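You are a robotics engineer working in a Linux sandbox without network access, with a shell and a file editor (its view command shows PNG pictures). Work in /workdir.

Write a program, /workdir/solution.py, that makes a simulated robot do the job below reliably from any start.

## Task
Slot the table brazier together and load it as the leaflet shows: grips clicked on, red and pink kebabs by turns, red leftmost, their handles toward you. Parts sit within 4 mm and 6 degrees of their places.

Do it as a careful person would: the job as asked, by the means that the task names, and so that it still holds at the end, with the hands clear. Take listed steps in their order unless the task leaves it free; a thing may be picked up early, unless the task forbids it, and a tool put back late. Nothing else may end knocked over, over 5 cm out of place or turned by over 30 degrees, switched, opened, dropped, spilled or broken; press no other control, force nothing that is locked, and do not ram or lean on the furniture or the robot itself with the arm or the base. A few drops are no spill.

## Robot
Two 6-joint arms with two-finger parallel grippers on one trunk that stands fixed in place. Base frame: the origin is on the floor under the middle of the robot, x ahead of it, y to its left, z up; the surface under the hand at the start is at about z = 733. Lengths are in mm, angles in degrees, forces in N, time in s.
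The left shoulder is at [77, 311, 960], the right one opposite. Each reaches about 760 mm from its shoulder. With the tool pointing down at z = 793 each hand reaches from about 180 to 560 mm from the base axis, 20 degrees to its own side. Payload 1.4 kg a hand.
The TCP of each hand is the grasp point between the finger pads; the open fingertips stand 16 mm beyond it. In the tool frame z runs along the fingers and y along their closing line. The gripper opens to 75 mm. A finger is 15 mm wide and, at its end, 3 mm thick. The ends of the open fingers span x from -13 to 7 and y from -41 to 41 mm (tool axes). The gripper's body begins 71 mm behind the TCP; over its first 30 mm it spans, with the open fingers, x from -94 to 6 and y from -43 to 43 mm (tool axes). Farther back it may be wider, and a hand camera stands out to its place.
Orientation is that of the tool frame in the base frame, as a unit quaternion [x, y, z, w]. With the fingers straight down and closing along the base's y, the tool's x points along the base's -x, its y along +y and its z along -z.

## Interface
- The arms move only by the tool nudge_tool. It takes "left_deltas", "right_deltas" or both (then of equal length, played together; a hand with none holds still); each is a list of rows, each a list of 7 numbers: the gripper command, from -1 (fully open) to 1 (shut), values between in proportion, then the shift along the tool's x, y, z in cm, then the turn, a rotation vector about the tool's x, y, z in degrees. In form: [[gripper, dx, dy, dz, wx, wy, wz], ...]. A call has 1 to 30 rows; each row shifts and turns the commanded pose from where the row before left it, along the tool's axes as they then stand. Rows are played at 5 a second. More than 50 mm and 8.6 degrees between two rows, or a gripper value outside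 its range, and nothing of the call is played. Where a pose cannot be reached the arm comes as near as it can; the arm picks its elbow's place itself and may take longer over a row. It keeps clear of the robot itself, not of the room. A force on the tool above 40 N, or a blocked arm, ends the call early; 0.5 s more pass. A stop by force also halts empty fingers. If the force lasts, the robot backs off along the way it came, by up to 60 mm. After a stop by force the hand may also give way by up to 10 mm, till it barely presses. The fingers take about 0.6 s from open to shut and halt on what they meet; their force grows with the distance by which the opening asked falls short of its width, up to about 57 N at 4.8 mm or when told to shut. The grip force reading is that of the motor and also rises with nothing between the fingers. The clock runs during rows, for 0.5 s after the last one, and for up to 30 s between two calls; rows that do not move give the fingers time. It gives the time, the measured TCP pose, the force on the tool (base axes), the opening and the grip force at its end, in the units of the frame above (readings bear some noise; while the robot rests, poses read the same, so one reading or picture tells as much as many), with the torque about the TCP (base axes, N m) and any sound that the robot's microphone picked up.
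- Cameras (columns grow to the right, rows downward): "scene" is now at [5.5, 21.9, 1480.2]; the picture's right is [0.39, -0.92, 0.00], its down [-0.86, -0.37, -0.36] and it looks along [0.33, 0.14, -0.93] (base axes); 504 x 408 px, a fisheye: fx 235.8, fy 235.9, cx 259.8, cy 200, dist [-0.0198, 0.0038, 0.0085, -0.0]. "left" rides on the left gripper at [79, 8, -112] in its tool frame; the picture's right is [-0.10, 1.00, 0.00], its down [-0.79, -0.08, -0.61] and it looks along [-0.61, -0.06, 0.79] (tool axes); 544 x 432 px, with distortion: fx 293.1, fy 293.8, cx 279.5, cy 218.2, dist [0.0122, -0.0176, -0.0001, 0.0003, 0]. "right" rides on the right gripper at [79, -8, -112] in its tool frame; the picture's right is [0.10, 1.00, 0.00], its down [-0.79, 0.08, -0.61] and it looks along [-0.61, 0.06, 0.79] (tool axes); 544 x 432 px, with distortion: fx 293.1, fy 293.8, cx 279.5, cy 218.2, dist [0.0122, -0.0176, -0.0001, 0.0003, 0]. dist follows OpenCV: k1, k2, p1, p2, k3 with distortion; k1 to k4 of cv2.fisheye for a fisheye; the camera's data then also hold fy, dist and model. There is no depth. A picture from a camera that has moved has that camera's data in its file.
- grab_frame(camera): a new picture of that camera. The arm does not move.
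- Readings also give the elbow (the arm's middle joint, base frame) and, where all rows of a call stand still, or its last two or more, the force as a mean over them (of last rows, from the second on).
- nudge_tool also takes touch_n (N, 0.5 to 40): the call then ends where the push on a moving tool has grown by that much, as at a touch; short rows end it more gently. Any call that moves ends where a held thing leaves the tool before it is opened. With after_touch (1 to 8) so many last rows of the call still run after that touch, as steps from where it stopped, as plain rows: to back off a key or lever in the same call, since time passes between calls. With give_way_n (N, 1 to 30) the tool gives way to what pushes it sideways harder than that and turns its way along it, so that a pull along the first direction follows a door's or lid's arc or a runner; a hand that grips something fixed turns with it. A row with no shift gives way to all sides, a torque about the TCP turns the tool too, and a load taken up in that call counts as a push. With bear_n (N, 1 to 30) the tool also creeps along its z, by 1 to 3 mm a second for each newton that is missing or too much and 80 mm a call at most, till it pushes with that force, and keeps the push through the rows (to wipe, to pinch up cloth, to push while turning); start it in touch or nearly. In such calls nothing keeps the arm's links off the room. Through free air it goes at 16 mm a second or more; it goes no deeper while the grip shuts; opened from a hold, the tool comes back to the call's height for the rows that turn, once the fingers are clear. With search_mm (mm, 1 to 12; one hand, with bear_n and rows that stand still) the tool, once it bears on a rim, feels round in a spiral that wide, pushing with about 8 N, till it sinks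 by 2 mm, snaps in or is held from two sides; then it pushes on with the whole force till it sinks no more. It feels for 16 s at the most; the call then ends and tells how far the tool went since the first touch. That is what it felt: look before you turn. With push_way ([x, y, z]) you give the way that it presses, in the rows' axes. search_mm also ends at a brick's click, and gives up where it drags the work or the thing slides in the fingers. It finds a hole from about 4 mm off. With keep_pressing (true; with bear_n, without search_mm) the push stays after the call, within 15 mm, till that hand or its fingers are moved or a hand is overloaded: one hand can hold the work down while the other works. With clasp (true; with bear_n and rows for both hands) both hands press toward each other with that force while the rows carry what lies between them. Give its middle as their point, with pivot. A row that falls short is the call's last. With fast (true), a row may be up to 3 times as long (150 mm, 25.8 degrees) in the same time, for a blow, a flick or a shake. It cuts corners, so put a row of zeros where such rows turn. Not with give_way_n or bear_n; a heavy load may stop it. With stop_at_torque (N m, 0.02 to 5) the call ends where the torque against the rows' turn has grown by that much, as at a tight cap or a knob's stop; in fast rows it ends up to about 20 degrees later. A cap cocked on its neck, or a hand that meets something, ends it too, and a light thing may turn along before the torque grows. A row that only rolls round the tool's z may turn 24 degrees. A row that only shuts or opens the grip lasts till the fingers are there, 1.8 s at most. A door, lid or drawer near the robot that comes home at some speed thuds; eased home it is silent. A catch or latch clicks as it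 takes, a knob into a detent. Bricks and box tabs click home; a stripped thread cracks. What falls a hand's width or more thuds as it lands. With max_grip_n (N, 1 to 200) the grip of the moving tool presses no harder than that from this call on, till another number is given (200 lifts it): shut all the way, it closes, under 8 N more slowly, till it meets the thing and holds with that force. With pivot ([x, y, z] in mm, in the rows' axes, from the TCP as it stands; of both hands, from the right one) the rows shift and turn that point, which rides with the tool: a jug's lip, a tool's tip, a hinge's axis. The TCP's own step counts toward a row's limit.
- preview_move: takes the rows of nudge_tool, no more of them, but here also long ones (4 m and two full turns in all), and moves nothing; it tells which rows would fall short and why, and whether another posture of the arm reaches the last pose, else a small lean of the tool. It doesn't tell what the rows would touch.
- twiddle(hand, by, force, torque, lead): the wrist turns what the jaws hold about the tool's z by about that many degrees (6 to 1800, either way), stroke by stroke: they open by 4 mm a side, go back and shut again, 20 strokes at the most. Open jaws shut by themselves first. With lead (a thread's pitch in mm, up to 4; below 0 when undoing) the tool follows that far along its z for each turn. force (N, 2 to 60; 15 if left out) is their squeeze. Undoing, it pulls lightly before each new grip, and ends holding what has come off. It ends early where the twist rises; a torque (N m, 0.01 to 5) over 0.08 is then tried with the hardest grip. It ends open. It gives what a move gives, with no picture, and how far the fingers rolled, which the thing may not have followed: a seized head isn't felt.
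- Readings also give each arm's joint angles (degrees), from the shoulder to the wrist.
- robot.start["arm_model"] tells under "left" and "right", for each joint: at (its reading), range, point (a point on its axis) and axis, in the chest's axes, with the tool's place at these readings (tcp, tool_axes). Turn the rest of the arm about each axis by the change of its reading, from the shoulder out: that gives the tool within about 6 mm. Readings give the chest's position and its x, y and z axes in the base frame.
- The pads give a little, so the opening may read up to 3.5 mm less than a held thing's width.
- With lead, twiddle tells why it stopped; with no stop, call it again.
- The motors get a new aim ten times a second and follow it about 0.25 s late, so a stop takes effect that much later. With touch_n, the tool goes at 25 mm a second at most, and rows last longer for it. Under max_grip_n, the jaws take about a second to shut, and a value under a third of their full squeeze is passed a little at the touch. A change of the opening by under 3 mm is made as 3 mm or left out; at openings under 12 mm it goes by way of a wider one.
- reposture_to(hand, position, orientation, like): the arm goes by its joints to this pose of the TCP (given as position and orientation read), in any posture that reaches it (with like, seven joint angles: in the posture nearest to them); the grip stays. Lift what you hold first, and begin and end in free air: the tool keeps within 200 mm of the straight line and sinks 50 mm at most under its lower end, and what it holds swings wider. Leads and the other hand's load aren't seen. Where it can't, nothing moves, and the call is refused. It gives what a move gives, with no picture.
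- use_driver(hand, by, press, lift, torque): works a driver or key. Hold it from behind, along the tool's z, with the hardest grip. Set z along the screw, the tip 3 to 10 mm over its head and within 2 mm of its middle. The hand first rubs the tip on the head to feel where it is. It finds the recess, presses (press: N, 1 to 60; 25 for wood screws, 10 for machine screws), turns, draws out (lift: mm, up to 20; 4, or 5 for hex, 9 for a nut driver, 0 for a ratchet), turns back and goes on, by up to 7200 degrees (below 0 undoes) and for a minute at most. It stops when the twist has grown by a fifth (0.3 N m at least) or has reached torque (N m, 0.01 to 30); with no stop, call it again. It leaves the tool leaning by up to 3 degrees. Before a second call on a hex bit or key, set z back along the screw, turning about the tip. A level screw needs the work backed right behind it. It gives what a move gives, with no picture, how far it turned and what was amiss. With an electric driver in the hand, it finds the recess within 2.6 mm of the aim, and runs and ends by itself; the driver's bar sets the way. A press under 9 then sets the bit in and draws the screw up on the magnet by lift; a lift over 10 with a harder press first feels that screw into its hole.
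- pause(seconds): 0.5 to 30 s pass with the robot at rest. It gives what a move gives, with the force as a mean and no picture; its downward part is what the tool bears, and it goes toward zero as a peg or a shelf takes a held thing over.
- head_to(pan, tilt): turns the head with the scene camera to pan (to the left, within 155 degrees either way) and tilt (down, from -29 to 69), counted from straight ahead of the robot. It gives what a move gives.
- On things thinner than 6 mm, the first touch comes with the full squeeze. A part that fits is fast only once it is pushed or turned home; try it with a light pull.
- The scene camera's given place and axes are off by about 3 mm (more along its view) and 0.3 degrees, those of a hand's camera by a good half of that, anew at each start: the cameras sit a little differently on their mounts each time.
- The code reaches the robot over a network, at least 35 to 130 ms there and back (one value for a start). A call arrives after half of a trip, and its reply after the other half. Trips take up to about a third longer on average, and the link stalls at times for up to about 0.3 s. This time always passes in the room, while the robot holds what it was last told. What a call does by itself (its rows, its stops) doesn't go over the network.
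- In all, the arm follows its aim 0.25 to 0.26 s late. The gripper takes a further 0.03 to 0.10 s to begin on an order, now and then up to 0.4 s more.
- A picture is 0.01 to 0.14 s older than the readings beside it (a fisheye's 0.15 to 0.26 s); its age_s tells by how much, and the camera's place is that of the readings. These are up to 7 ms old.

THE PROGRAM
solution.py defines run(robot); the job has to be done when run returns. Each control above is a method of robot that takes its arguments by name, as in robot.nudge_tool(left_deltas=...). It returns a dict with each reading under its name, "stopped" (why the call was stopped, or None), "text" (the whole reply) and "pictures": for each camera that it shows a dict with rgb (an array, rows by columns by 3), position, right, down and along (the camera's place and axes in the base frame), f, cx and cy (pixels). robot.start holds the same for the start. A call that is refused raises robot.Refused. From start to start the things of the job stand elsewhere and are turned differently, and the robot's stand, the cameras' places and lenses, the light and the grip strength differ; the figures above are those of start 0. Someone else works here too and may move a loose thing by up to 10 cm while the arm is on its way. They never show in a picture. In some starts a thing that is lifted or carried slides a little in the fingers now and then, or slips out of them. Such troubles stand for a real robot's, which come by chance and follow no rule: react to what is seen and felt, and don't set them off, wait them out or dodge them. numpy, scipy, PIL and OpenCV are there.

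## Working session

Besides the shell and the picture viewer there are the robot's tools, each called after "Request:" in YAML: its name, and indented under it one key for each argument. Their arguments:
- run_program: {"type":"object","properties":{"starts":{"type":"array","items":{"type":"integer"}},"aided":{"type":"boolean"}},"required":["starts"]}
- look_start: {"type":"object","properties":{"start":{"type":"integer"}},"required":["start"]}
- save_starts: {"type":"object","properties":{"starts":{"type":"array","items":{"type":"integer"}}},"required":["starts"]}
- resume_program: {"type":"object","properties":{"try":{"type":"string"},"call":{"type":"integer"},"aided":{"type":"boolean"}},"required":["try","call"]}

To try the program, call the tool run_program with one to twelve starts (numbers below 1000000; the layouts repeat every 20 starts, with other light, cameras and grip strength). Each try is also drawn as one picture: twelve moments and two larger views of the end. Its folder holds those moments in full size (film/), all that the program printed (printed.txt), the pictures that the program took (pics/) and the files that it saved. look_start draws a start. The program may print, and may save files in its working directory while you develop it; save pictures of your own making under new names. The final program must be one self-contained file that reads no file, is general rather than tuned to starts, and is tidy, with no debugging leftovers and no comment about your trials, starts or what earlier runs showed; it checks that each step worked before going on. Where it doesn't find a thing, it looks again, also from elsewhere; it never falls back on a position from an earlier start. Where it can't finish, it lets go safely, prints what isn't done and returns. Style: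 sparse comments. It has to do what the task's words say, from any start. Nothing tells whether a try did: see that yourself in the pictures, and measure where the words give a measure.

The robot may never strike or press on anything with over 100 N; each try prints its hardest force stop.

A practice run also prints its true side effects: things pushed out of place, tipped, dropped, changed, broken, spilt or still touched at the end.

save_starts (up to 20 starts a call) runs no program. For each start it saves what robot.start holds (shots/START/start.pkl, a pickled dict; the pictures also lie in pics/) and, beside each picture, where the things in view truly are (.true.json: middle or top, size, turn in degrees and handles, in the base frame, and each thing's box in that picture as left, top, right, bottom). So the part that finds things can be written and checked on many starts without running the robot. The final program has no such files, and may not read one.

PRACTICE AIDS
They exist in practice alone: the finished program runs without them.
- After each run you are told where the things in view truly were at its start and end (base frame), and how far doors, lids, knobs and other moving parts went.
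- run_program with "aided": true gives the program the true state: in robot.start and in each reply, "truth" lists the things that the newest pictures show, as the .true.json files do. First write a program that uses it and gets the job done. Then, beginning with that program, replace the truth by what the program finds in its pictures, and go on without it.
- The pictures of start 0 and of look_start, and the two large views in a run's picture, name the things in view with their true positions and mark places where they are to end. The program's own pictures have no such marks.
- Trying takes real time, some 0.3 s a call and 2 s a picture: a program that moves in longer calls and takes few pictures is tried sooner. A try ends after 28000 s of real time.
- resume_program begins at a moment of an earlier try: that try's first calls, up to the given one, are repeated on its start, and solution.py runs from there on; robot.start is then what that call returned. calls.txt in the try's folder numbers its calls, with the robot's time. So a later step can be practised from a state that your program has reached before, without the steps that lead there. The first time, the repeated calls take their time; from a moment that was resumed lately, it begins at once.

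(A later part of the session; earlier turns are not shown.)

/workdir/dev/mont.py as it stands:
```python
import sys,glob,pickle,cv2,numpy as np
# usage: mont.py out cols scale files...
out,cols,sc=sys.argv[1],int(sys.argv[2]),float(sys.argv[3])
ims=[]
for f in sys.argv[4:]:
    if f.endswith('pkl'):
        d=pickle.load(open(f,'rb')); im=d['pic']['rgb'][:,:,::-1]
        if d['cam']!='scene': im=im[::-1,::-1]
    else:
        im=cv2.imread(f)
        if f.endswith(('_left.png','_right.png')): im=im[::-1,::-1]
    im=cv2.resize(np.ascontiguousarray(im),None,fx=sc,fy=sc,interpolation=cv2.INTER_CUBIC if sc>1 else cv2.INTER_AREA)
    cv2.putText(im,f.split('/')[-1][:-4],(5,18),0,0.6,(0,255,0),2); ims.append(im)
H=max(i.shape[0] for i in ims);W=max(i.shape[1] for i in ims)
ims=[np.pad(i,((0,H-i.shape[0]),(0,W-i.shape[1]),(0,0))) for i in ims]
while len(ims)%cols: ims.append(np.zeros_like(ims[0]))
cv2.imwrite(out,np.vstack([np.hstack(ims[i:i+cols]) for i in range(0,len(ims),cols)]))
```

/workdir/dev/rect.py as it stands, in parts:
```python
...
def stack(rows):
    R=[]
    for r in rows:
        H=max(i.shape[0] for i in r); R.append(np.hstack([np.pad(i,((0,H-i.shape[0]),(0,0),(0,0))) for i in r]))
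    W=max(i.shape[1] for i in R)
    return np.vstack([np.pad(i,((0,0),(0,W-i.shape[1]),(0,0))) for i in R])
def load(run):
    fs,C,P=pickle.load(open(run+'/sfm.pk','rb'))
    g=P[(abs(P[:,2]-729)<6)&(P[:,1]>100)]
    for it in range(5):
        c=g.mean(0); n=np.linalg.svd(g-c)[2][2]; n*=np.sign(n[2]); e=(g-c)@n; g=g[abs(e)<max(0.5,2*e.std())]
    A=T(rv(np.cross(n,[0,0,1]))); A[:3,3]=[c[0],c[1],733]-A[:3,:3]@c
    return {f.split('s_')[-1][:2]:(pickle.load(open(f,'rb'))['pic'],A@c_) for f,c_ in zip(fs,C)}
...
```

```bash
cd /workdir; cat truths.txt | head -150
```

```text
--- 0 [258.8, 463.4, 995.6] [351.5, -180.2, 951.1] [23.1, 68.8] [0.0, -0.1, 960.1] [   5.5   21.9 1480.2]
   brazier base [517.0, 102.0, 747.0] [300.0, 205.0, 29.0] -98.0 0 [733.0, 762.0] 
   brazier end plate [605.0, 430.0, 801.0] [180.0, 32.0, 125.0] -90.0 0 [739.0, 864.0] 
   brazier end plate [729.0, 313.0, 762.0] [180.0, 32.0, 125.0] 85.0 64 [720.0, 804.0] 
   charcoal briquette [309.0, 244.0, 749.0] [86.0, 36.0, 31.0] 134.0 0 [733.0, 764.0] 
   charcoal briquette [319.0, -65.0, 749.0] [86.0, 36.0, 31.0] 107.0 0 [733.0, 764.0] 
   coal grate [313.0, 433.0, 749.0] [229.0, 118.0, 32.0] 81.0 0 [733.0, 765.0] 
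   lamb cube kebab [522.0, -347.0, 751.0] [28.0, 250.0, 28.0] -100.0 0 [737.0, 765.0] 
   lamb cube kebab [547.0, -208.0, 751.0] [28.0, 250.0, 28.0] -100.0 0 [737.0, 765.0] 
   lamb cube kebab [556.0, -162.0, 751.0] [28.0, 250.0, 28.0] -100.0 0 [737.0, 765.0] 
   minced kebab [513.0, -393.0, 751.0] [28.0, 250.0, 28.0] -100.0 0 [737.0, 765.0] 
   minced kebab [530.0, -301.0, 751.0] [28.0, 250.0, 28.0] -100.0 0 [737.0, 765.0] 
   minced kebab [539.0, -255.0, 751.0] [28.0, 250.0, 28.0] -100.0 0 [737.0, 765.0] 
   notched side plate [440.0, 430.0, 776.0] [280.0, 3.0, 75.0] -90.0 0 [739.0, 814.0] 
   notched side plate [495.0, 430.0, 776.0] [280.0, 3.0, 75.0] -90.0 0 [739.0, 814.0] 
   wooden carrying grip [310.0, -246.0, 739.0] [60.0, 13.0, 26.0] 115.0 90 [733.0, 746.0] 
   wooden carrying grip [314.0, -158.0, 739.0] [60.0, 13.0, 26.0] 44.0 90 [733.0, 746.0] 
--- 1 [272.3, 26.5, 952.3] [203.1, -518.1, 987.2] [-4.6, 68.8] [-0.0, 0.1, 960.1] [   9.7   -4.5 1480.1]
   brazier base [561.0, -34.0, 747.0] [300.0, 205.0, 29.0] 95.0 0 [733.0, 762.0] 
   brazier end plate [550.0, 280.0, 801.0] [180.0, 32.0, 125.0] -90.0 0 [739.0, 864.0] 
   brazier end plate [642.0, 371.0, 745.0] [180.0, 32.0, 125.0] -62.0 98 [721.0, 769.0] 
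   charcoal briquette [283.0, -157.0, 749.0] [86.0, 36.0, 31.0] -166.0 0 [733.0, 764.0] 
   charcoal briquette [336.0, -72.0, 749.0] [86.0, 36.0, 31.0] 138.0 0 [733.0, 764.0] 
   coal grate [350.0, 221.0, 749.0] [229.0, 118.0, 32.0] -89.0 0 [733.0, 765.0] 
   lamb cube kebab [503.0, -303.0, 751.0] [28.0, 250.0, 28.0] -83.0 0 [737.0, 765.0] 
   lamb cube kebab [509.0, -350.0, 751.0] [28.0, 250.0, 28.0] -83.0 0 [737.0, 765.0] 
   lamb cube kebab [526.0, -490.0, 751.0] [28.0, 250.0, 28.0] -83.0 0 [737.0, 765.0] 
   minced kebab [515.0, -397.0, 751.0] [28.0, 250.0, 28.0] -83.0 0 [737.0, 765.0] 
   minced kebab [520.0, -443.0, 751.0] [28.0, 250.0, 28.0] -83.0 0 [737.0, 765.0] 
   minced kebab [532.0, -537.0, 751.0] [28.0, 250.0, 28.0] -83.0 0 [737.0, 765.0] 
   notched side plate [440.0, 280.0, 776.0] [280.0, 3.0, 75.0] -90.0 0 [739.0, 814.0] 
   notched side plate [495.0, 280.0, 776.0] [280.0, 3.0, 75.0] -90.0 0 [739.0, 814.0] 
   wooden carrying grip [323.0, -462.0, 746.0] [60.0, 13.0, 26.0] -102.0 0 [733.0, 759.0] 
   wooden carrying grip [376.0, -173.0, 739.0] [60.0, 13.0, 26.0] -2.0 90 [733.0, 746.0] 
--- 2 [292.8, 409.1, 984.3] [376.5, -256.9, 951.4] [13.7, 68.8] [-0.0, -0.2, 960.0] [   8.4   13.2 1480.2]
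   brazier base [454.0, 22.0, 747.0] [300.0, 205.0, 29.0] -91.0 0 [733.0, 762.0] 
   brazier end plate [500.0, 330.0, 801.0] [180.0, 32.0, 125.0] -90.0 0 [739.0, 864.0] 
   brazier end plate [630.0, 291.0, 750.0] [180.0, 32.0, 125.0] 16.0 99 [714.0, 786.0] 
   charcoal briquette [251.0, -118.0, 749.0] [86.0, 36.0, 31.0] 87.0 0 [733.0, 764.0] 
   charcoal briquette [255.0, -1.0, 749.0] [86.0, 36.0, 31.0] -130.0 0 [733.0, 764.0] 
   coal grate [290.0, 341.0, 749.0] [229.0, 118.0, 32.0] 95.0 0 [733.0, 765.0] 
   lamb cube kebab [434.0, -199.0, 751.0] [28.0, 250.0, 28.0] -84.0 0 [737.0, 765.0] 
   lamb cube kebab [439.0, -246.0, 751.0] [28.0, 250.0, 28.0] -84.0 0 [737.0, 765.0] 
   lamb cube kebab [453.0, -386.0, 751.0] [28.0, 250.0, 28.0] -84.0 0 [737.0, 765.0] 
   minced kebab [444.0, -293.0, 751.0] [28.0, 250.0, 28.0] -84.0 0 [737.0, 765.0] 
   minced kebab [449.0, -340.0, 751.0] [28.0, 250.0, 28.0] -84.0 0 [737.0, 765.0] 
   minced kebab [458.0, -433.0, 751.0] [28.0, 250.0, 28.0] -84.0 0 [737.0, 765.0] 
   notched side plate [390.0, 330.0, 776.0] [280.0, 3.0, 75.0] -90.0 0 [739.0, 814.0] 
   notched side plate [445.0, 330.0, 776.0] [280.0, 3.0, 75.0] -90.0 0 [739.0, 814.0] 
   wooden carrying grip [236.0, -213.0, 739.0] [60.0, 13.0, 26.0] -39.0 90 [733.0, 746.0] 
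   wooden carrying grip [243.0, -406.0, 746.0] [60.0, 13.0, 26.0] -109.0 0 [733.0, 759.0] 
--- 3 [261.8, 456.7, 1013.8] [323.8, -528.5, 951.3] [30.4, 52.5] [-0.1, 0.1, 960.0] [  18.4   37.8 1498.9]
   brazier base [513.0, 92.0, 747.0] [300.0, 205.0, 29.0] -85.0 0 [733.0, 762.0] 
   brazier end plate [550.0, 430.0, 801.0] [180.0, 32.0, 125.0] -90.0 0 [739.0, 864.0] 
   brazier end plate [753.0, 436.0, 744.0] [180.0, 32.0, 125.0] 102.0 99 [719.0, 770.0] 
   charcoal briquette [292.0, 153.0, 749.0] [86.0, 36.0, 31.0] -103.0 0 [733.0, 764.0] 
   charcoal briquette [337.0, -21.0, 749.0] [86.0, 36.0, 31.0] 74.0 0 [733.0, 764.0] 
   coal grate [336.0, 510.0, 749.0] [229.0, 118.0, 32.0] -81.0 0 [733.0, 765.0] 
   lamb cube kebab [519.0, -354.0, 751.0] [28.0, 250.0, 28.0] -92.0 0 [737.0, 765.0] 
   lamb cube kebab [524.0, -213.0, 751.0] [28.0, 250.0, 28.0] -92.0 0 [737.0, 765.0] 
   lamb cube kebab [525.0, -166.0, 751.0] [28.0, 250.0, 28.0] -92.0 0 [737.0, 765.0] 
   minced kebab [518.0, -401.0, 751.0] [28.0, 250.0, 28.0] -92.0 0 [737.0, 765.0] 
   minced kebab [521.0, -307.0, 751.0] [28.0, 250.0, 28.0] -92.0 0 [737.0, 765.0] 
   minced kebab [522.0, -260.0, 751.0] [28.0, 250.0, 28.0] -92.0 0 [737.0, 765.0] 
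   notched side plate [440.0, 430.0, 776.0] [280.0, 3.0, 75.0] -90.0 0 [739.0, 814.0] 
   notched side plate [495.0, 430.0, 776.0] [280.0, 3.0, 75.0] -90.0 0 [739.0, 814.0] 
   wooden carrying grip [293.0, -122.0, 739.0] [60.0, 13.0, 26.0] -77.0 90 [733.0, 746.0] 
   wooden carrying grip [299.0, -209.0, 739.0] [60.0, 13.0, 26.0] 103.0 90 [733.0, 746.0] 
--- 4 [291.9, 164.5, 1008.0] [357.8, -165.1, 951.2] [17.1, 68.8] [-0.1, -0.1, 960.0] [   7.4   16.4 1480.2]
   brazier base [465.0, 123.0, 747.0] [300.0, 205.0, 29.0] -91.0 0 [733.0, 762.0] 
   brazier end plate [500.0, 430.0, 801.0] [180.0, 32.0, 125.0] -90.0 0 [739.0, 864.0] 
   brazier end plate [630.0, 481.0, 746.0] [180.0, 32.0, 125.0] -94.0 95 [725.0, 768.0] 
   charcoal briquette [272.0, 39.0, 749.0] [86.0, 36.0, 31.0] 71.0 0 [733.0, 764.0] 
   charcoal briquette [315.0, 184.0, 749.0] [86.0, 36.0, 31.0] 100.0 0 [733.0, 764.0] 
   coal grate [283.0, 442.0, 749.0] [229.0, 118.0, 32.0] 91.0 0 [733.0, 765.0] 
   lamb cube kebab [420.0, -329.0, 751.0] [28.0, 250.0, 28.0] -103.0 0 [737.0, 765.0] 
   lamb cube kebab [452.0, -192.0, 751.0] [28.0, 250.0, 28.0] -103.0 0 [737.0, 765.0] 
   lamb cube kebab [463.0, -146.0, 751.0] [28.0, 250.0, 28.0] -103.0 0 [737.0, 765.0] 
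   minced kebab [409.0, -375.0, 751.0] [28.0, 250.0, 28.0] -103.0 0 [737.0, 765.0] 
   minced kebab [430.0, -283.0, 751.0] [28.0, 250.0, 28.0] -103.0 0 [737.0, 765.0] 
   minced kebab [441.0, -237.0, 751.0] [28.0, 250.0, 28.0] -103.0 0 [737.0, 765.0] 
   notched side plate [390.0, 430.0, 776.0] [280.0, 3.0, 75.0] -90.0 0 [739.0, 814.0] 
   notched side plate [445.0, 430.0, 776.0] [280.0, 3.0, 75.0] -90.0 0 [739.0, 814.0] 
   wooden carrying grip [216.0, -277.0, 739.0] [60.0, 13.0, 26.0] 103.0 90 [733.0, 746.0] 
   wooden carrying grip [223.0, -168.0, 739.0] [60.0, 13.0, 26.0] 86.0 90 [733.0, 746.0] 
--- 5 [270.6, 34.4, 950.9] [341.3, -261.3, 951.1] [10.0, 68.8] [-0.1, 0.1, 960.0] [   9.1    9.8 1480.2]
   brazier base [483.0, -2.0, 747.0] [300.0, 205.0, 29.0] -91.0 0 [733.0, 762.0] 
   brazier end plate [550.0, 330.0, 801.0] [180.0, 32.0, 125.0] -90.0 0 [739.0, 864.0] 
   brazier end plate [671.0, 305.0, 745.0] [180.0, 32.0, 125.0] -112.0 98 [721.0, 769.0] 
   charcoal briquette [294.0, -56.0, 749.0] [86.0, 36.0, 31.0] -149.0 0 [733.0, 764.0] 
   charcoal briquette [307.0, 209.0, 749.0] [86.0, 36.0, 31.0] -43.0 0 [733.0, 764.0] 
   coal grate [337.0, 457.0, 749.0] [229.0, 118.0, 32.0] 88.0 0 [733.0, 765.0] 
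   lamb cube kebab [477.0, -258.0, 751.0] [28.0, 250.0, 28.0] -81.0 0 [737.0, 765.0] 
   lamb cube kebab [484.0, -305.0, 751.0] [28.0, 250.0, 28.0] -81.0 0 [737.0, 765.0] 
   lamb cube kebab [507.0, -444.0, 751.0] [28.0, 250.0, 28.0] -81.0 0 [737.0, 765.0] 
   minced kebab [492.0, -351.0, 751.0] [28.0, 250.0, 28.0] -81.0 0 [737.0, 765.0] 
   minced kebab [499.0, -398.0, 751.0] [28.0, 250.0, 28.0] -81.0 0 [737.0, 765.0] 
   minced kebab [514.0, -490.0, 751.0] [28.0, 250.0, 28.0] -81.0 0 [737.0, 765.0] 
   notched side plate [440.0, 330.0, 776.0] [280.0, 3.0, 75.0] -90.0 0 [739.0, 814.0] 
   notched side plate [495.0, 330.0, 776.0] [280.0, 3.0, 75.0] -90.0 0 [739.0, 814.0] 
   wooden carrying grip [276.0, -195.0, 739.0] [60.0, 13.0, 26.0] -100.0 90 [733.0, 746.0] 
   wooden carrying grip [298.0, -383.0, 739.0] [60.0, 13.0, 26.0] -98.0 90 [733.0, 746.0] 
--- 6 [306.9, 134.3, 993.7] [358.7, -165.6, 951.2] [4.6, 55.7] [0.3, -0.1, 960.0] [  25.2    5.8 1494.8]
   brazier base [488.0, 82.0, 747.0] [300.0, 205.0, 29.0] -91.0 0 [733.0, 762.0] 
   brazier end plate [500.0, 430.0, 801.0] [180.0, 32.0, 125.0] -90.0 0 [739.0, 864.0] 
   brazier end plate [601.0, 370.0, 750.0] [180.0, 32.0, 125.0] 76.0 104 [718.0, 782.0] 
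   charcoal briquette [249.0, 109.0, 749.0] [86.0, 36.0, 31.0] -126.0 0 [733.0, 764.0] 
   charcoal briquette [279.0, 224.0, 749.0] [86.0, 36.0, 31.0] -100.0 0 [733.0, 764.0] 
   coal grate [287.0, 454.0, 749.0] [229.0, 118.0, 32.0] -91.0 0 [733.0, 765.0] 
   lamb cube kebab [445.0, -338.0, 751.0] [28.0, 250.0, 28.0] -91.0 0 [737.0, 765.0] 
   lamb cube kebab [448.0, -197.0, 751.0] [28.0, 250.0, 28.0] -91.0 0 [737.0, 765.0] 
   lamb cube kebab [448.0, -150.0, 751.0] [28.0, 250.0, 28.0] -91.0 0 [737.0, 765.0] 
   minced kebab [445.0, -385.0, 751.0] [28.0, 250.0, 28.0] -91.0 0 [737.0, 765.0] 
   minced kebab [446.0, -291.0, 751.0] [28.0, 250.0, 28.0] -91.0 0 [737.0, 765.0] 
   minced kebab [447.0, -244.0, 751.0] [28.0, 250.0, 28.0] -91.0 0 [737.0, 765.0] 
   notched side plate [390.0, 430.0, 776.0] [280.0, 3.0, 75.0] -90.0 0 [739.0, 814.0] 
   notched side plate [445.0, 430.0, 776.0] [280.0, 3.0, 75.0] -90.0 0 [739.0, 814.0] 
   wooden carrying grip [217.0, -283.0, 739.0] [60.0, 13.0, 26.0] -33.0 90 [733.0, 746.0] 
   wooden carrying grip [291.0, -44.0, 739.0] [60.0, 13.0, 26.0] -136.0 90 [733.0, 746.0] 
--- 7 [327.0, 223.0, 952.1] [284.1, -429.0, 983.7] [1.1, 68.8] [0.1, -0.0, 960.0] [9.9000e+00 1.0000e+00 1.4802e+03]
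   brazier base [487.0, 194.0, 747.0] [300.0, 205.0, 29.0] -178.0 0 [733.0, 762.0] 
   brazier end plate [500.0, 480.0, 801.0] [180.0, 32.0, 125.0] -90.0 0 [739.0, 864.0] 
   brazier end plate [555.0, 480.0, 801.0] [180.0, 32.0, 125.0] -90.0 0 [739.0, 864.0] 
   charcoal briquette [242.0, 286.0, 749.0] [86.0, 36.0, 31.0] 60.0 0 [733.0, 764.0] 
   charcoal briquette [286.0, 174.0, 749.0] [86.0, 36.0, 31.0] -96.0 0 [733.0, 764.0] 
   coal grate [267.0, 498.0, 749.0] [229.0, 118.0, 32.0] -84.0 0 [733.0, 765.0] 
   lamb cube kebab [429.0, -104.0, 751.0] [28.0, 250.0, 28.0] -73.0 0 [737.0, 765.0] 
   lamb cube kebab [443.0, -149.0, 751.0] [28.0, 250.0, 28.0] -73.0 0 [737.0, 765.0] 
   lamb cube kebab [483.0, -284.0, 751.0] [28.0, 250.0, 28.0] -73.0 0 [737.0, 765.0] 
   minced kebab [456.0, -194.0, 751.0] [28.0, 250.0, 28.0] -73.0 0 [737.0, 765.0] 
   minced kebab [469.0, -239.0, 751.0] [28.0, 250.0, 28.0] -73.0 0 [737.0, 765.0] 
   minced kebab [496.0, -329.0, 751.0] [28.0, 250.0, 28.0] -73.0 0 [737.0, 765.0] 
   notched side plate [390.0, 480.0, 776.0] [280.0, 3.0, 75.0] -90.0 0 [739.0, 814.0] 
   notched side plate [445.0, 480.0, 776.0] [280.0, 3.0, 75.0] -90.0 0 [739.0, 814.0] 
   wooden carrying grip [235.0, -214.0, 739.0] [60.0, 13.0, 26.0] 100.0 90 [733.0, 746.0] 
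   wooden carrying grip [275.0, 77.0, 739.0] [60.0, 13.0, 26.0] 93.0 90 [733.0, 746.0] 
--- 8 [279.4, 432.4, 977.5] [356.2, -169.7, 951.1] [13.3, 49.0] [-0.1, 0.0, 960.1] [  29.8   17.9 1503.4]
   brazier base [519.0, 0.0, 747.0] [300.0, 205.0, 29.0] -78.0 0 [733.0, 762.0] 
   brazier end plate [550.0, 330.0, 801.0] [180.0, 32.0, 125.0] -90.0 0 [739.0, 864.0] 
   brazier end plate [668.0, 365.0, 745.0] [180.0, 32.0, 125.0] -57.0 98 [721.0, 769.0] 
   charcoal briquette [316.0, 22.0, 749.0] [86.0, 36.0, 31.0] 86.0 0 [733.0, 764.0] 
   charcoal briquette [328.0, 198.0, 749.0] [86.0, 36.0, 31.0] 99.0 0 [733.0, 764.0] 
   coal grate [346.0, 384.0, 749.0] [229.0, 118.0, 32.0] -87.0 0 [733.0, 765.0] 
   lamb cube kebab [503.0, -451.0, 751.0] [28.0, 250.0, 28.0] -100.0 0 [737.0, 765.0] 
   lamb cube kebab [527.0, -312.0, 751.0] [28.0, 250.0, 28.0] -100.0 0 [737.0, 765.0] 
   lamb cube kebab [535.0, -266.0, 751.0] [28.0, 250.0, 28.0] -100.0 0 [737.0, 765.0] 
   minced kebab [496.0, -497.0, 751.0] [28.0, 250.0, 28.0] -100.0 0 [737.0, 765.0] 
   minced kebab [511.0, -405.0, 751.0] [28.0, 250.0, 28.0] -100.0 0 [737.0, 765.0] 
   minced kebab [519.0, -358.0, 751.0] [28.0, 250.0, 28.0] -100.0 0 [737.0, 765.0] 
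   notched side plate [440.0, 330.0, 776.0] [280.0, 3.0, 75.0] -90.0 0 [739.0, 814.0] 
```

```bash
cd /workdir; grep -E "^---|base|end plate" truths.txt | sed -n 33,200p | cut -c1-110; ls pics shots start0/pics
```

```text
--- 8 [279.4, 432.4, 977.5] [356.2, -169.7, 951.1] [13.3, 49.0] [-0.1, 0.0, 960.1] [  29.8   17.9 1503.4]
   brazier base [519.0, 0.0, 747.0] [300.0, 205.0, 29.0] -78.0 0 [733.0, 762.0] 
   brazier end plate [550.0, 330.0, 801.0] [180.0, 32.0, 125.0] -90.0 0 [739.0, 864.0] 
   brazier end plate [668.0, 365.0, 745.0] [180.0, 32.0, 125.0] -57.0 98 [721.0, 769.0] 
--- 9 [274.5, 441.2, 982.4] [347.2, -188.5, 952.2] [-13.5, 63.6] [0.0, -0.2, 959.9] [  14.7  -14.6 1485.5]
   brazier base [524.0, 94.0, 747.0] [300.0, 205.0, 29.0] 172.0 0 [733.0, 762.0] 
   brazier end plate [550.0, 380.0, 801.0] [180.0, 32.0, 125.0] -90.0 0 [739.0, 864.0] 
   brazier end plate [701.0, 368.0, 744.0] [180.0, 32.0, 125.0] -15.0 99 [719.0, 770.0] 
--- 10 [255.3, 469.0, 990.7] [322.6, -91.2, 951.1] [21.0, 46.4] [0.1, -0.0, 960.1] [  28.8   28.8 1507.1]
   brazier base [439.0, 113.0, 747.0] [300.0, 205.0, 29.0] -93.0 0 [733.0, 762.0] 
   brazier end plate [500.0, 430.0, 801.0] [180.0, 32.0, 125.0] -90.0 0 [739.0, 864.0] 
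   brazier end plate [652.0, 435.0, 795.0] [180.0, 32.0, 125.0] 22.0 0 [733.0, 858.0] 
--- 11 [315.1, 541.4, 952.6] [312.9, -113.5, 981.0] [17.5, 68.8] [-0.0, -0.1, 959.9] [   7.3   16.9 1480.2]
   brazier base [528.0, 110.0, 747.0] [300.0, 205.0, 29.0] -85.0 0 [733.0, 762.0] 
   brazier end plate [550.0, 430.0, 801.0] [180.0, 32.0, 125.0] -90.0 0 [739.0, 864.0] 
   brazier end plate [721.0, 449.0, 744.0] [180.0, 32.0, 125.0] -101.0 99 [719.0, 770.0] 
--- 12 [273.1, 22.8, 952.2] [315.0, -238.8, 1016.2] [0.0, 53.8] [0.1, 0.1, 960.1] [2.7400e+01 1.0000e-01 1.497
   brazier base [473.0, -1.0, 747.0] [300.0, 205.0, 29.0] 86.0 0 [733.0, 762.0] 
   brazier end plate [500.0, 330.0, 801.0] [180.0, 32.0, 125.0] -90.0 0 [739.0, 864.0] 
   brazier end plate [668.0, 298.0, 744.0] [180.0, 32.0, 125.0] 88.0 99 [719.0, 770.0] 
--- 13 [321.2, 535.1, 951.3] [264.2, -453.2, 989.3] [9.2, 59.2] [0.1, -0.2, 959.9] [  20.7   10.7 1490.5]
   brazier base [493.0, 84.0, 747.0] [300.0, 205.0, 29.0] -91.0 0 [733.0, 762.0] 
   brazier end plate [484.0, 408.0, 801.0] [180.0, 32.0, 125.0] 87.0 0 [739.0, 864.0] 
   brazier end plate [690.0, 450.0, 744.0] [180.0, 32.0, 125.0] -127.0 99 [719.0, 770.0] 
--- 14 [329.1, 521.3, 949.9] [302.1, -141.9, 971.7] [27.1, 46.1] [0.0, -0.1, 960.0] [  25.5   36.6 1507.5]
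   brazier base [507.0, 110.0, 747.0] [300.0, 205.0, 29.0] -88.0 0 [733.0, 762.0] 
   brazier end plate [550.0, 430.0, 801.0] [180.0, 32.0, 125.0] -90.0 0 [739.0, 864.0] 
   brazier end plate [605.0, 430.0, 801.0] [180.0, 32.0, 125.0] -90.0 0 [739.0, 864.0] 
--- 15 [341.0, 508.7, 952.7] [249.0, -470.7, 1011.2] [-2.7, 42.3] [-0.2, 0.1, 959.9] [  37.3   -3.9 1512.9]
   brazier base [516.0, 77.0, 747.0] [300.0, 205.0, 29.0] -172.0 0 [733.0, 762.0] 
   brazier end plate [550.0, 380.0, 801.0] [180.0, 32.0, 125.0] -90.0 0 [739.0, 864.0] 
   brazier end plate [681.0, 407.0, 744.0] [180.0, 32.0, 125.0] -63.0 99 [719.0, 770.0] 
--- 16 [310.6, 123.4, 1004.3] [307.7, -130.5, 952.0] [-14.0, 48.3] [0.2, -0.1, 960.0] [  30.2  -19.1 1504.4]
   brazier base [531.0, 50.0, 747.0] [300.0, 205.0, 29.0] -94.0 0 [733.0, 762.0] 
   brazier end plate [620.0, 495.0, 759.0] [180.0, 32.0, 125.0] -89.0 93 [717.0, 800.0] 
   brazier end plate [663.0, 389.0, 749.0] [180.0, 32.0, 125.0] 91.0 102 [720.0, 777.0] 
--- 17 [320.1, 530.6, 952.1] [308.0, -128.9, 950.9] [-8.3, 68.8] [0.1, 0.0, 960.0] [   9.3   -8.  1480.2]
   brazier base [491.0, 90.0, 747.0] [300.0, 205.0, 29.0] -86.0 0 [733.0, 762.0] 
   brazier end plate [586.0, 415.0, 768.0] [180.0, 32.0, 125.0] 89.0 89 [740.0, 796.0] 
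   brazier end plate [666.0, 442.0, 744.0] [180.0, 32.0, 125.0] -91.0 99 [719.0, 770.0] 
--- 18 [359.3, 482.4, 949.2] [234.3, -490.1, 1025.4] [-6.1, 48.7] [-0.1, 0.2, 959.9] [  31.8   -8.3 1503.9]
   brazier base [562.0, 18.0, 747.0] [300.0, 205.0, 29.0] -91.0 0 [733.0, 762.0] 
   brazier end plate [600.0, 330.0, 801.0] [180.0, 32.0, 125.0] -90.0 0 [739.0, 864.0] 
   brazier end plate [717.0, 358.0, 753.0] [180.0, 32.0, 125.0] -88.0 83 [730.0, 776.0] 
--- 19 [283.6, 428.8, 951.1] [318.0, -234.1, 1001.3] [-2.2, 63.6] [0.2, -0.0, 960.0] [  16.3   -2.3 1485.4]
   brazier base [527.0, 58.0, 747.0] [300.0, 205.0, 29.0] -93.0 0 [733.0, 762.0] 
   brazier end plate [550.0, 380.0, 801.0] [180.0, 32.0, 125.0] -90.0 0 [739.0, 864.0] 
   brazier end plate [688.0, 409.0, 744.0] [180.0, 32.0, 125.0] -76.0 99 [719.0, 770.0] 
pics:

shots:
0
1
10
1000
1001
11
12
13
14
15
16
17
18
19
2
20
21
22
23
3
36
37
4
5
50017
6
7
8
9

start0/pics:
000_left.json
000_left.png
000_right.json
000_right.png
000_scene.json
000_scene.png
```

View /workdir/start0/pics/000_scene.png

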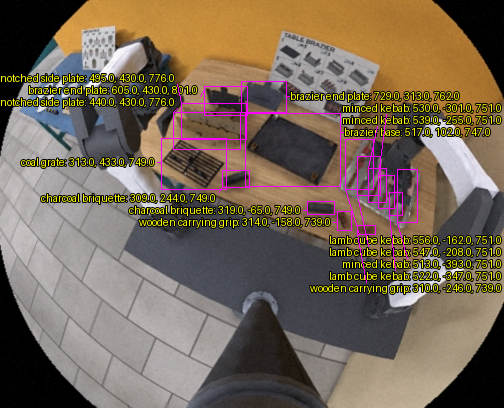

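```bash
cd /workdir; ls runs/*; python3 dev/mont.py v/a.png 4 0.8 $(ls runs/005_start14/s_*.pkl | head -16); python3 dev/mont.py v/b.png 4 0.8 $(ls runs/005_start14/s_*.pkl | tail -14)
```

```text
runs/002_start1:
pics

runs/003_start14:
calls.txt
film
film.png
pics
printed.txt
solution.py

runs/004_start14:
calls.txt
film
film.png
pics
printed.txt
s_000.pkl
s_001.pkl
s_002.pkl
s_003.pkl
s_004.pkl
s_005.pkl
s_006.pkl
solution.py

runs/005_start14:
calls.txt
film
film.png
pics
printed.txt
s_00grate.pkl
s_01grate.pkl
s_02grate.pkl
s_03grate.pkl
s_04side.pkl
s_05side.pkl
s_06side.pkl
s_07side.pkl
s_08end.pkl
s_13end.pkl
s_16sock.pkl
s_17sock.pkl
s_18sock.pkl
s_19sock.pkl
s_21briq.pkl
s_22leaf.pkl
s_23leaf.pkl
s_24leaf.pkl
s_25leaf.pkl
s_26keb.pkl
s_27keb.pkl
s_28keb.pkl
s_29keb.pkl
s_31grip.pkl
s_32grip.pkl
s_33grip.pkl
s_34grip.pkl
s_35grip.pkl
s_36grip.pkl
s_38leaf.pkl
sfm.pk
solution.py

runs/007_start14:
calls.txt
film
film.png
pics
printed.txt
s_c-90.pkl
s_c0.pkl
s_left0.pkl
s_left25.pkl
s_left50.pkl
s_left75.pkl
s_right0.pkl
s_right25.pkl
s_right50.pkl
s_right75.pkl
s_v-135.pkl
s_v-45.pkl
s_v-90.pkl
s_v0.pkl
s_v45.pkl
solution.py
```

View /workdir/v/a.png

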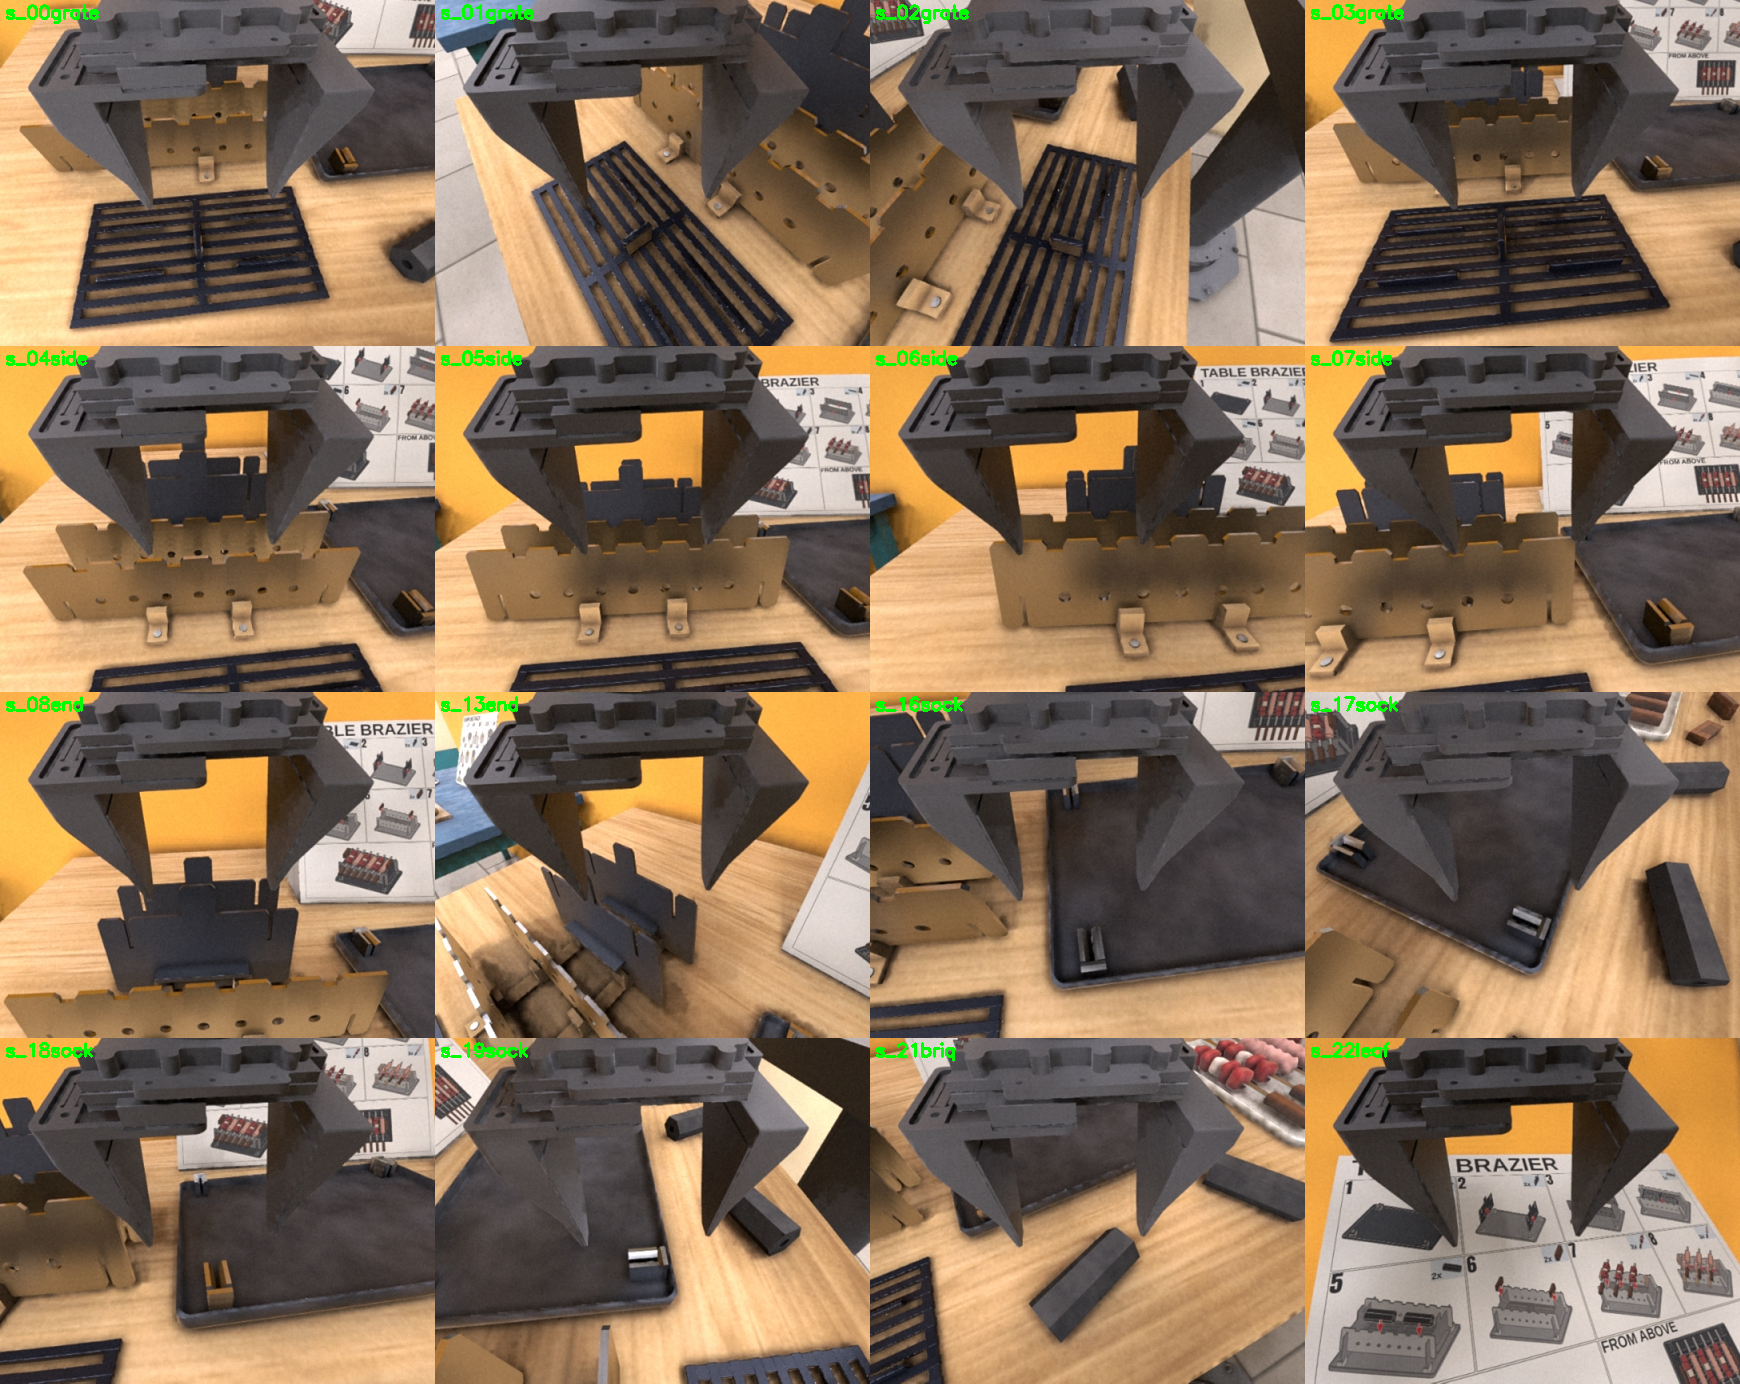

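View /workdir/v/b.png

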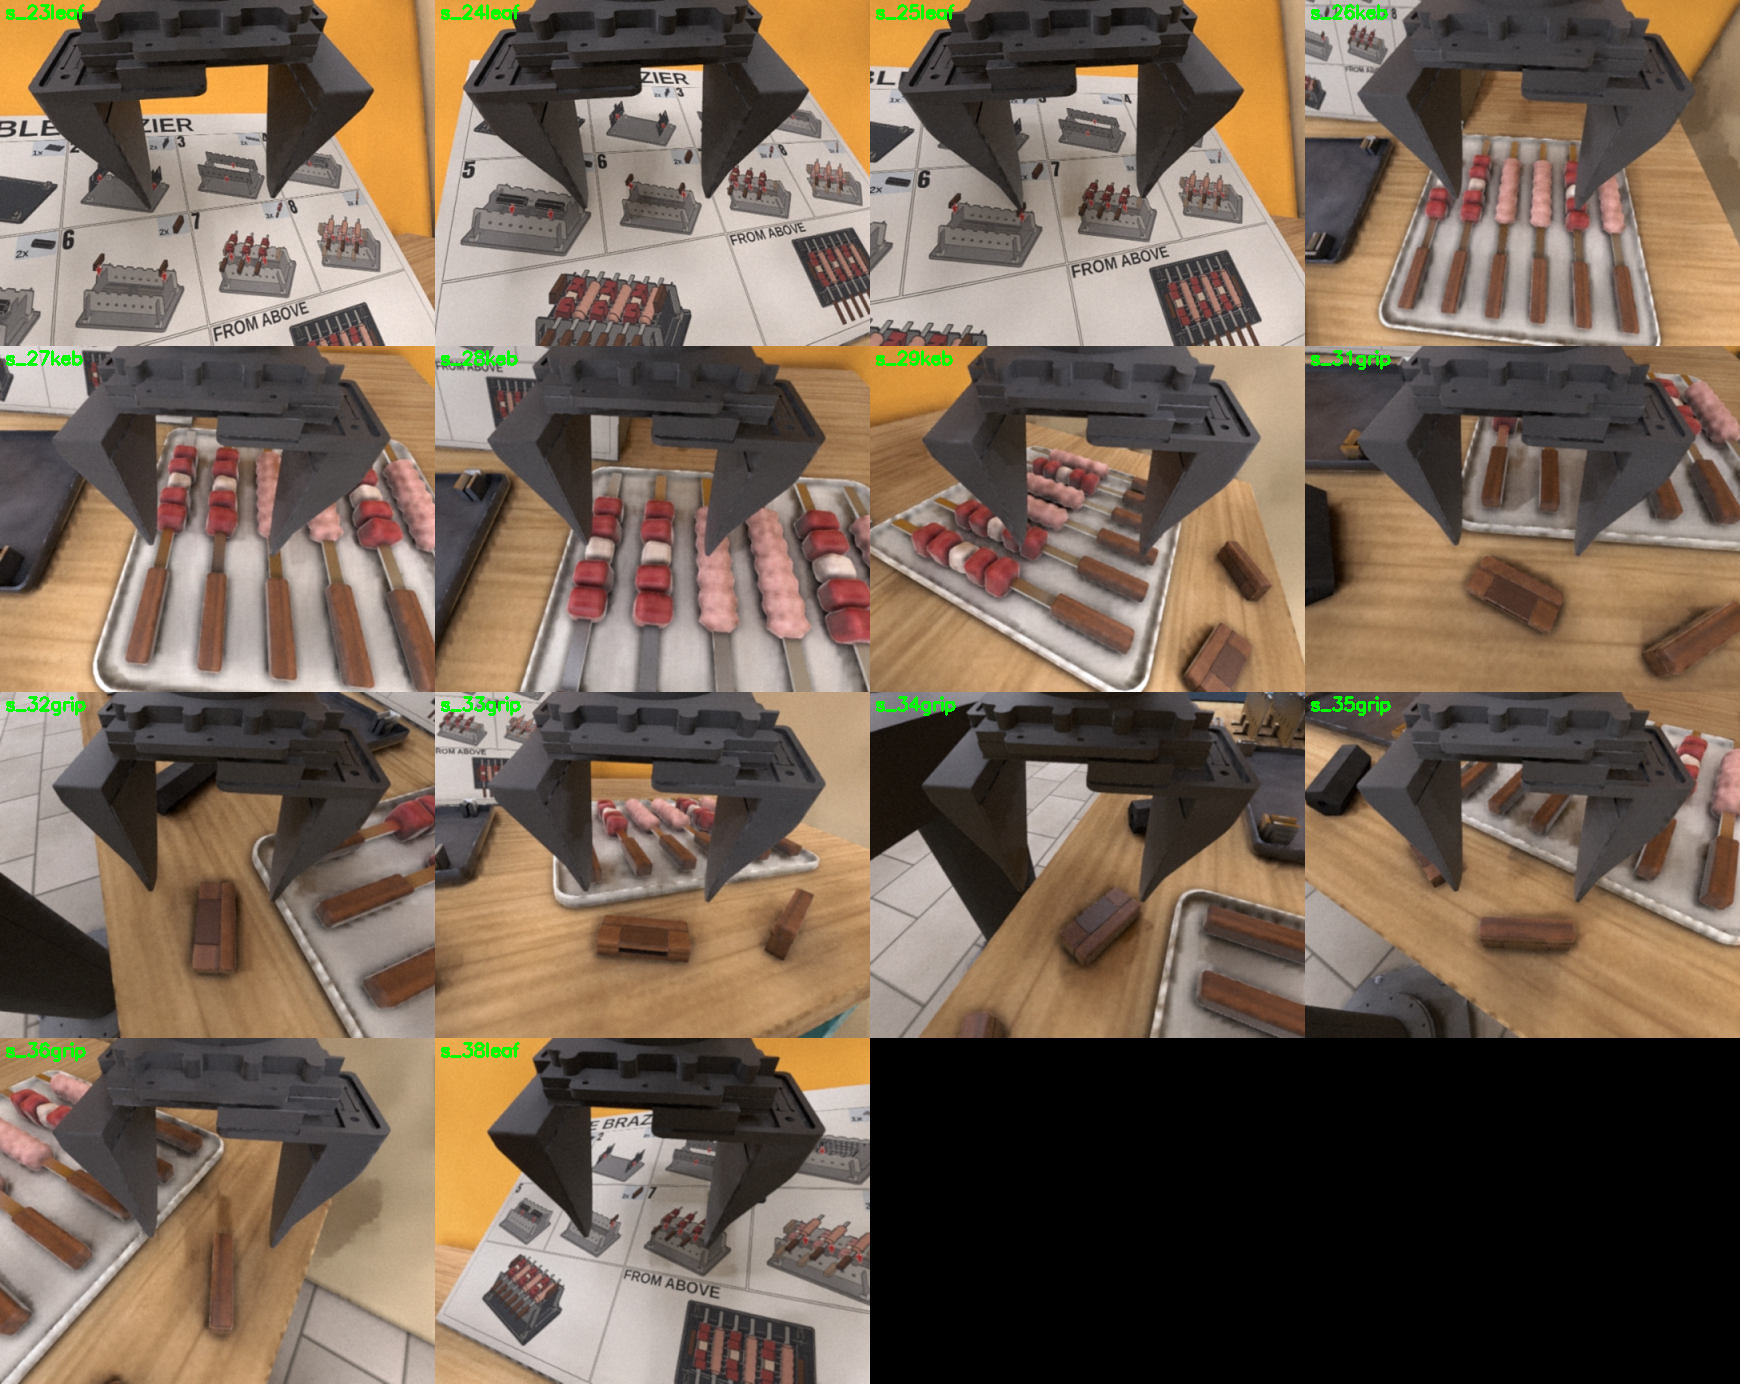

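```bash
cd /workdir; ls shots/0 shots/0/pics; python3 - <<'E'
import pickle,cv2,numpy as np
ims=[]
for s in list(range(20))+[20,21,22,23,36,37,1000,1001]:
    d=pickle.load(open(f'shots/{s}/start.pkl','rb'))
    p=d['pictures']['scene']
    xs=np.arange(850,100,-2.5); ys=np.arange(750,-700,-2.5)
    X=np.stack([np.repeat(xs[:,None],len(ys),1),np.repeat(ys[None],len(xs),0),np.full((len(xs),len(ys)),745.)],-1)
    Xc=(X-p['position'])@np.array([p['right'],p['down'],p['along']]).T
    r=np.hypot(Xc[...,0],Xc[...,1]); th=np.arctan2(r,Xc[...,2]); k=p['dist']
    td=th*(1+k[0]*th**2+k[1]*th**4+k[2]*th**6+k[3]*th**8)
    u=(Xc[...,0]/r*td*p['f']+p['cx']).astype('f4'); v=(Xc[...,1]/r*td*p['fy']+p['cy']).astype('f4')
    im=cv2.remap(p['rgb'][:,:,::-1].copy(),u,v,cv2.INTER_CUBIC)
    cv2.putText(im,str(s),(5,20),0,0.7,(0,255,0),2); ims.append(im)
cv2.imwrite('v/a.png',np.vstack([np.hstack(ims[i:i+3]) for i in range(0,15,3)]))
cv2.imwrite('v/b.png',np.vstack([np.hstack(ims[i:i+3]) for i in range(15,27,3)]))
E
```

```text
shots/0:
pics
start.pkl

shots/0/pics:
000_left.json
000_left.png
000_left.true.json
000_right.json
000_right.png
000_right.true.json
000_scene.json
000_scene.png
000_scene.true.json
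```

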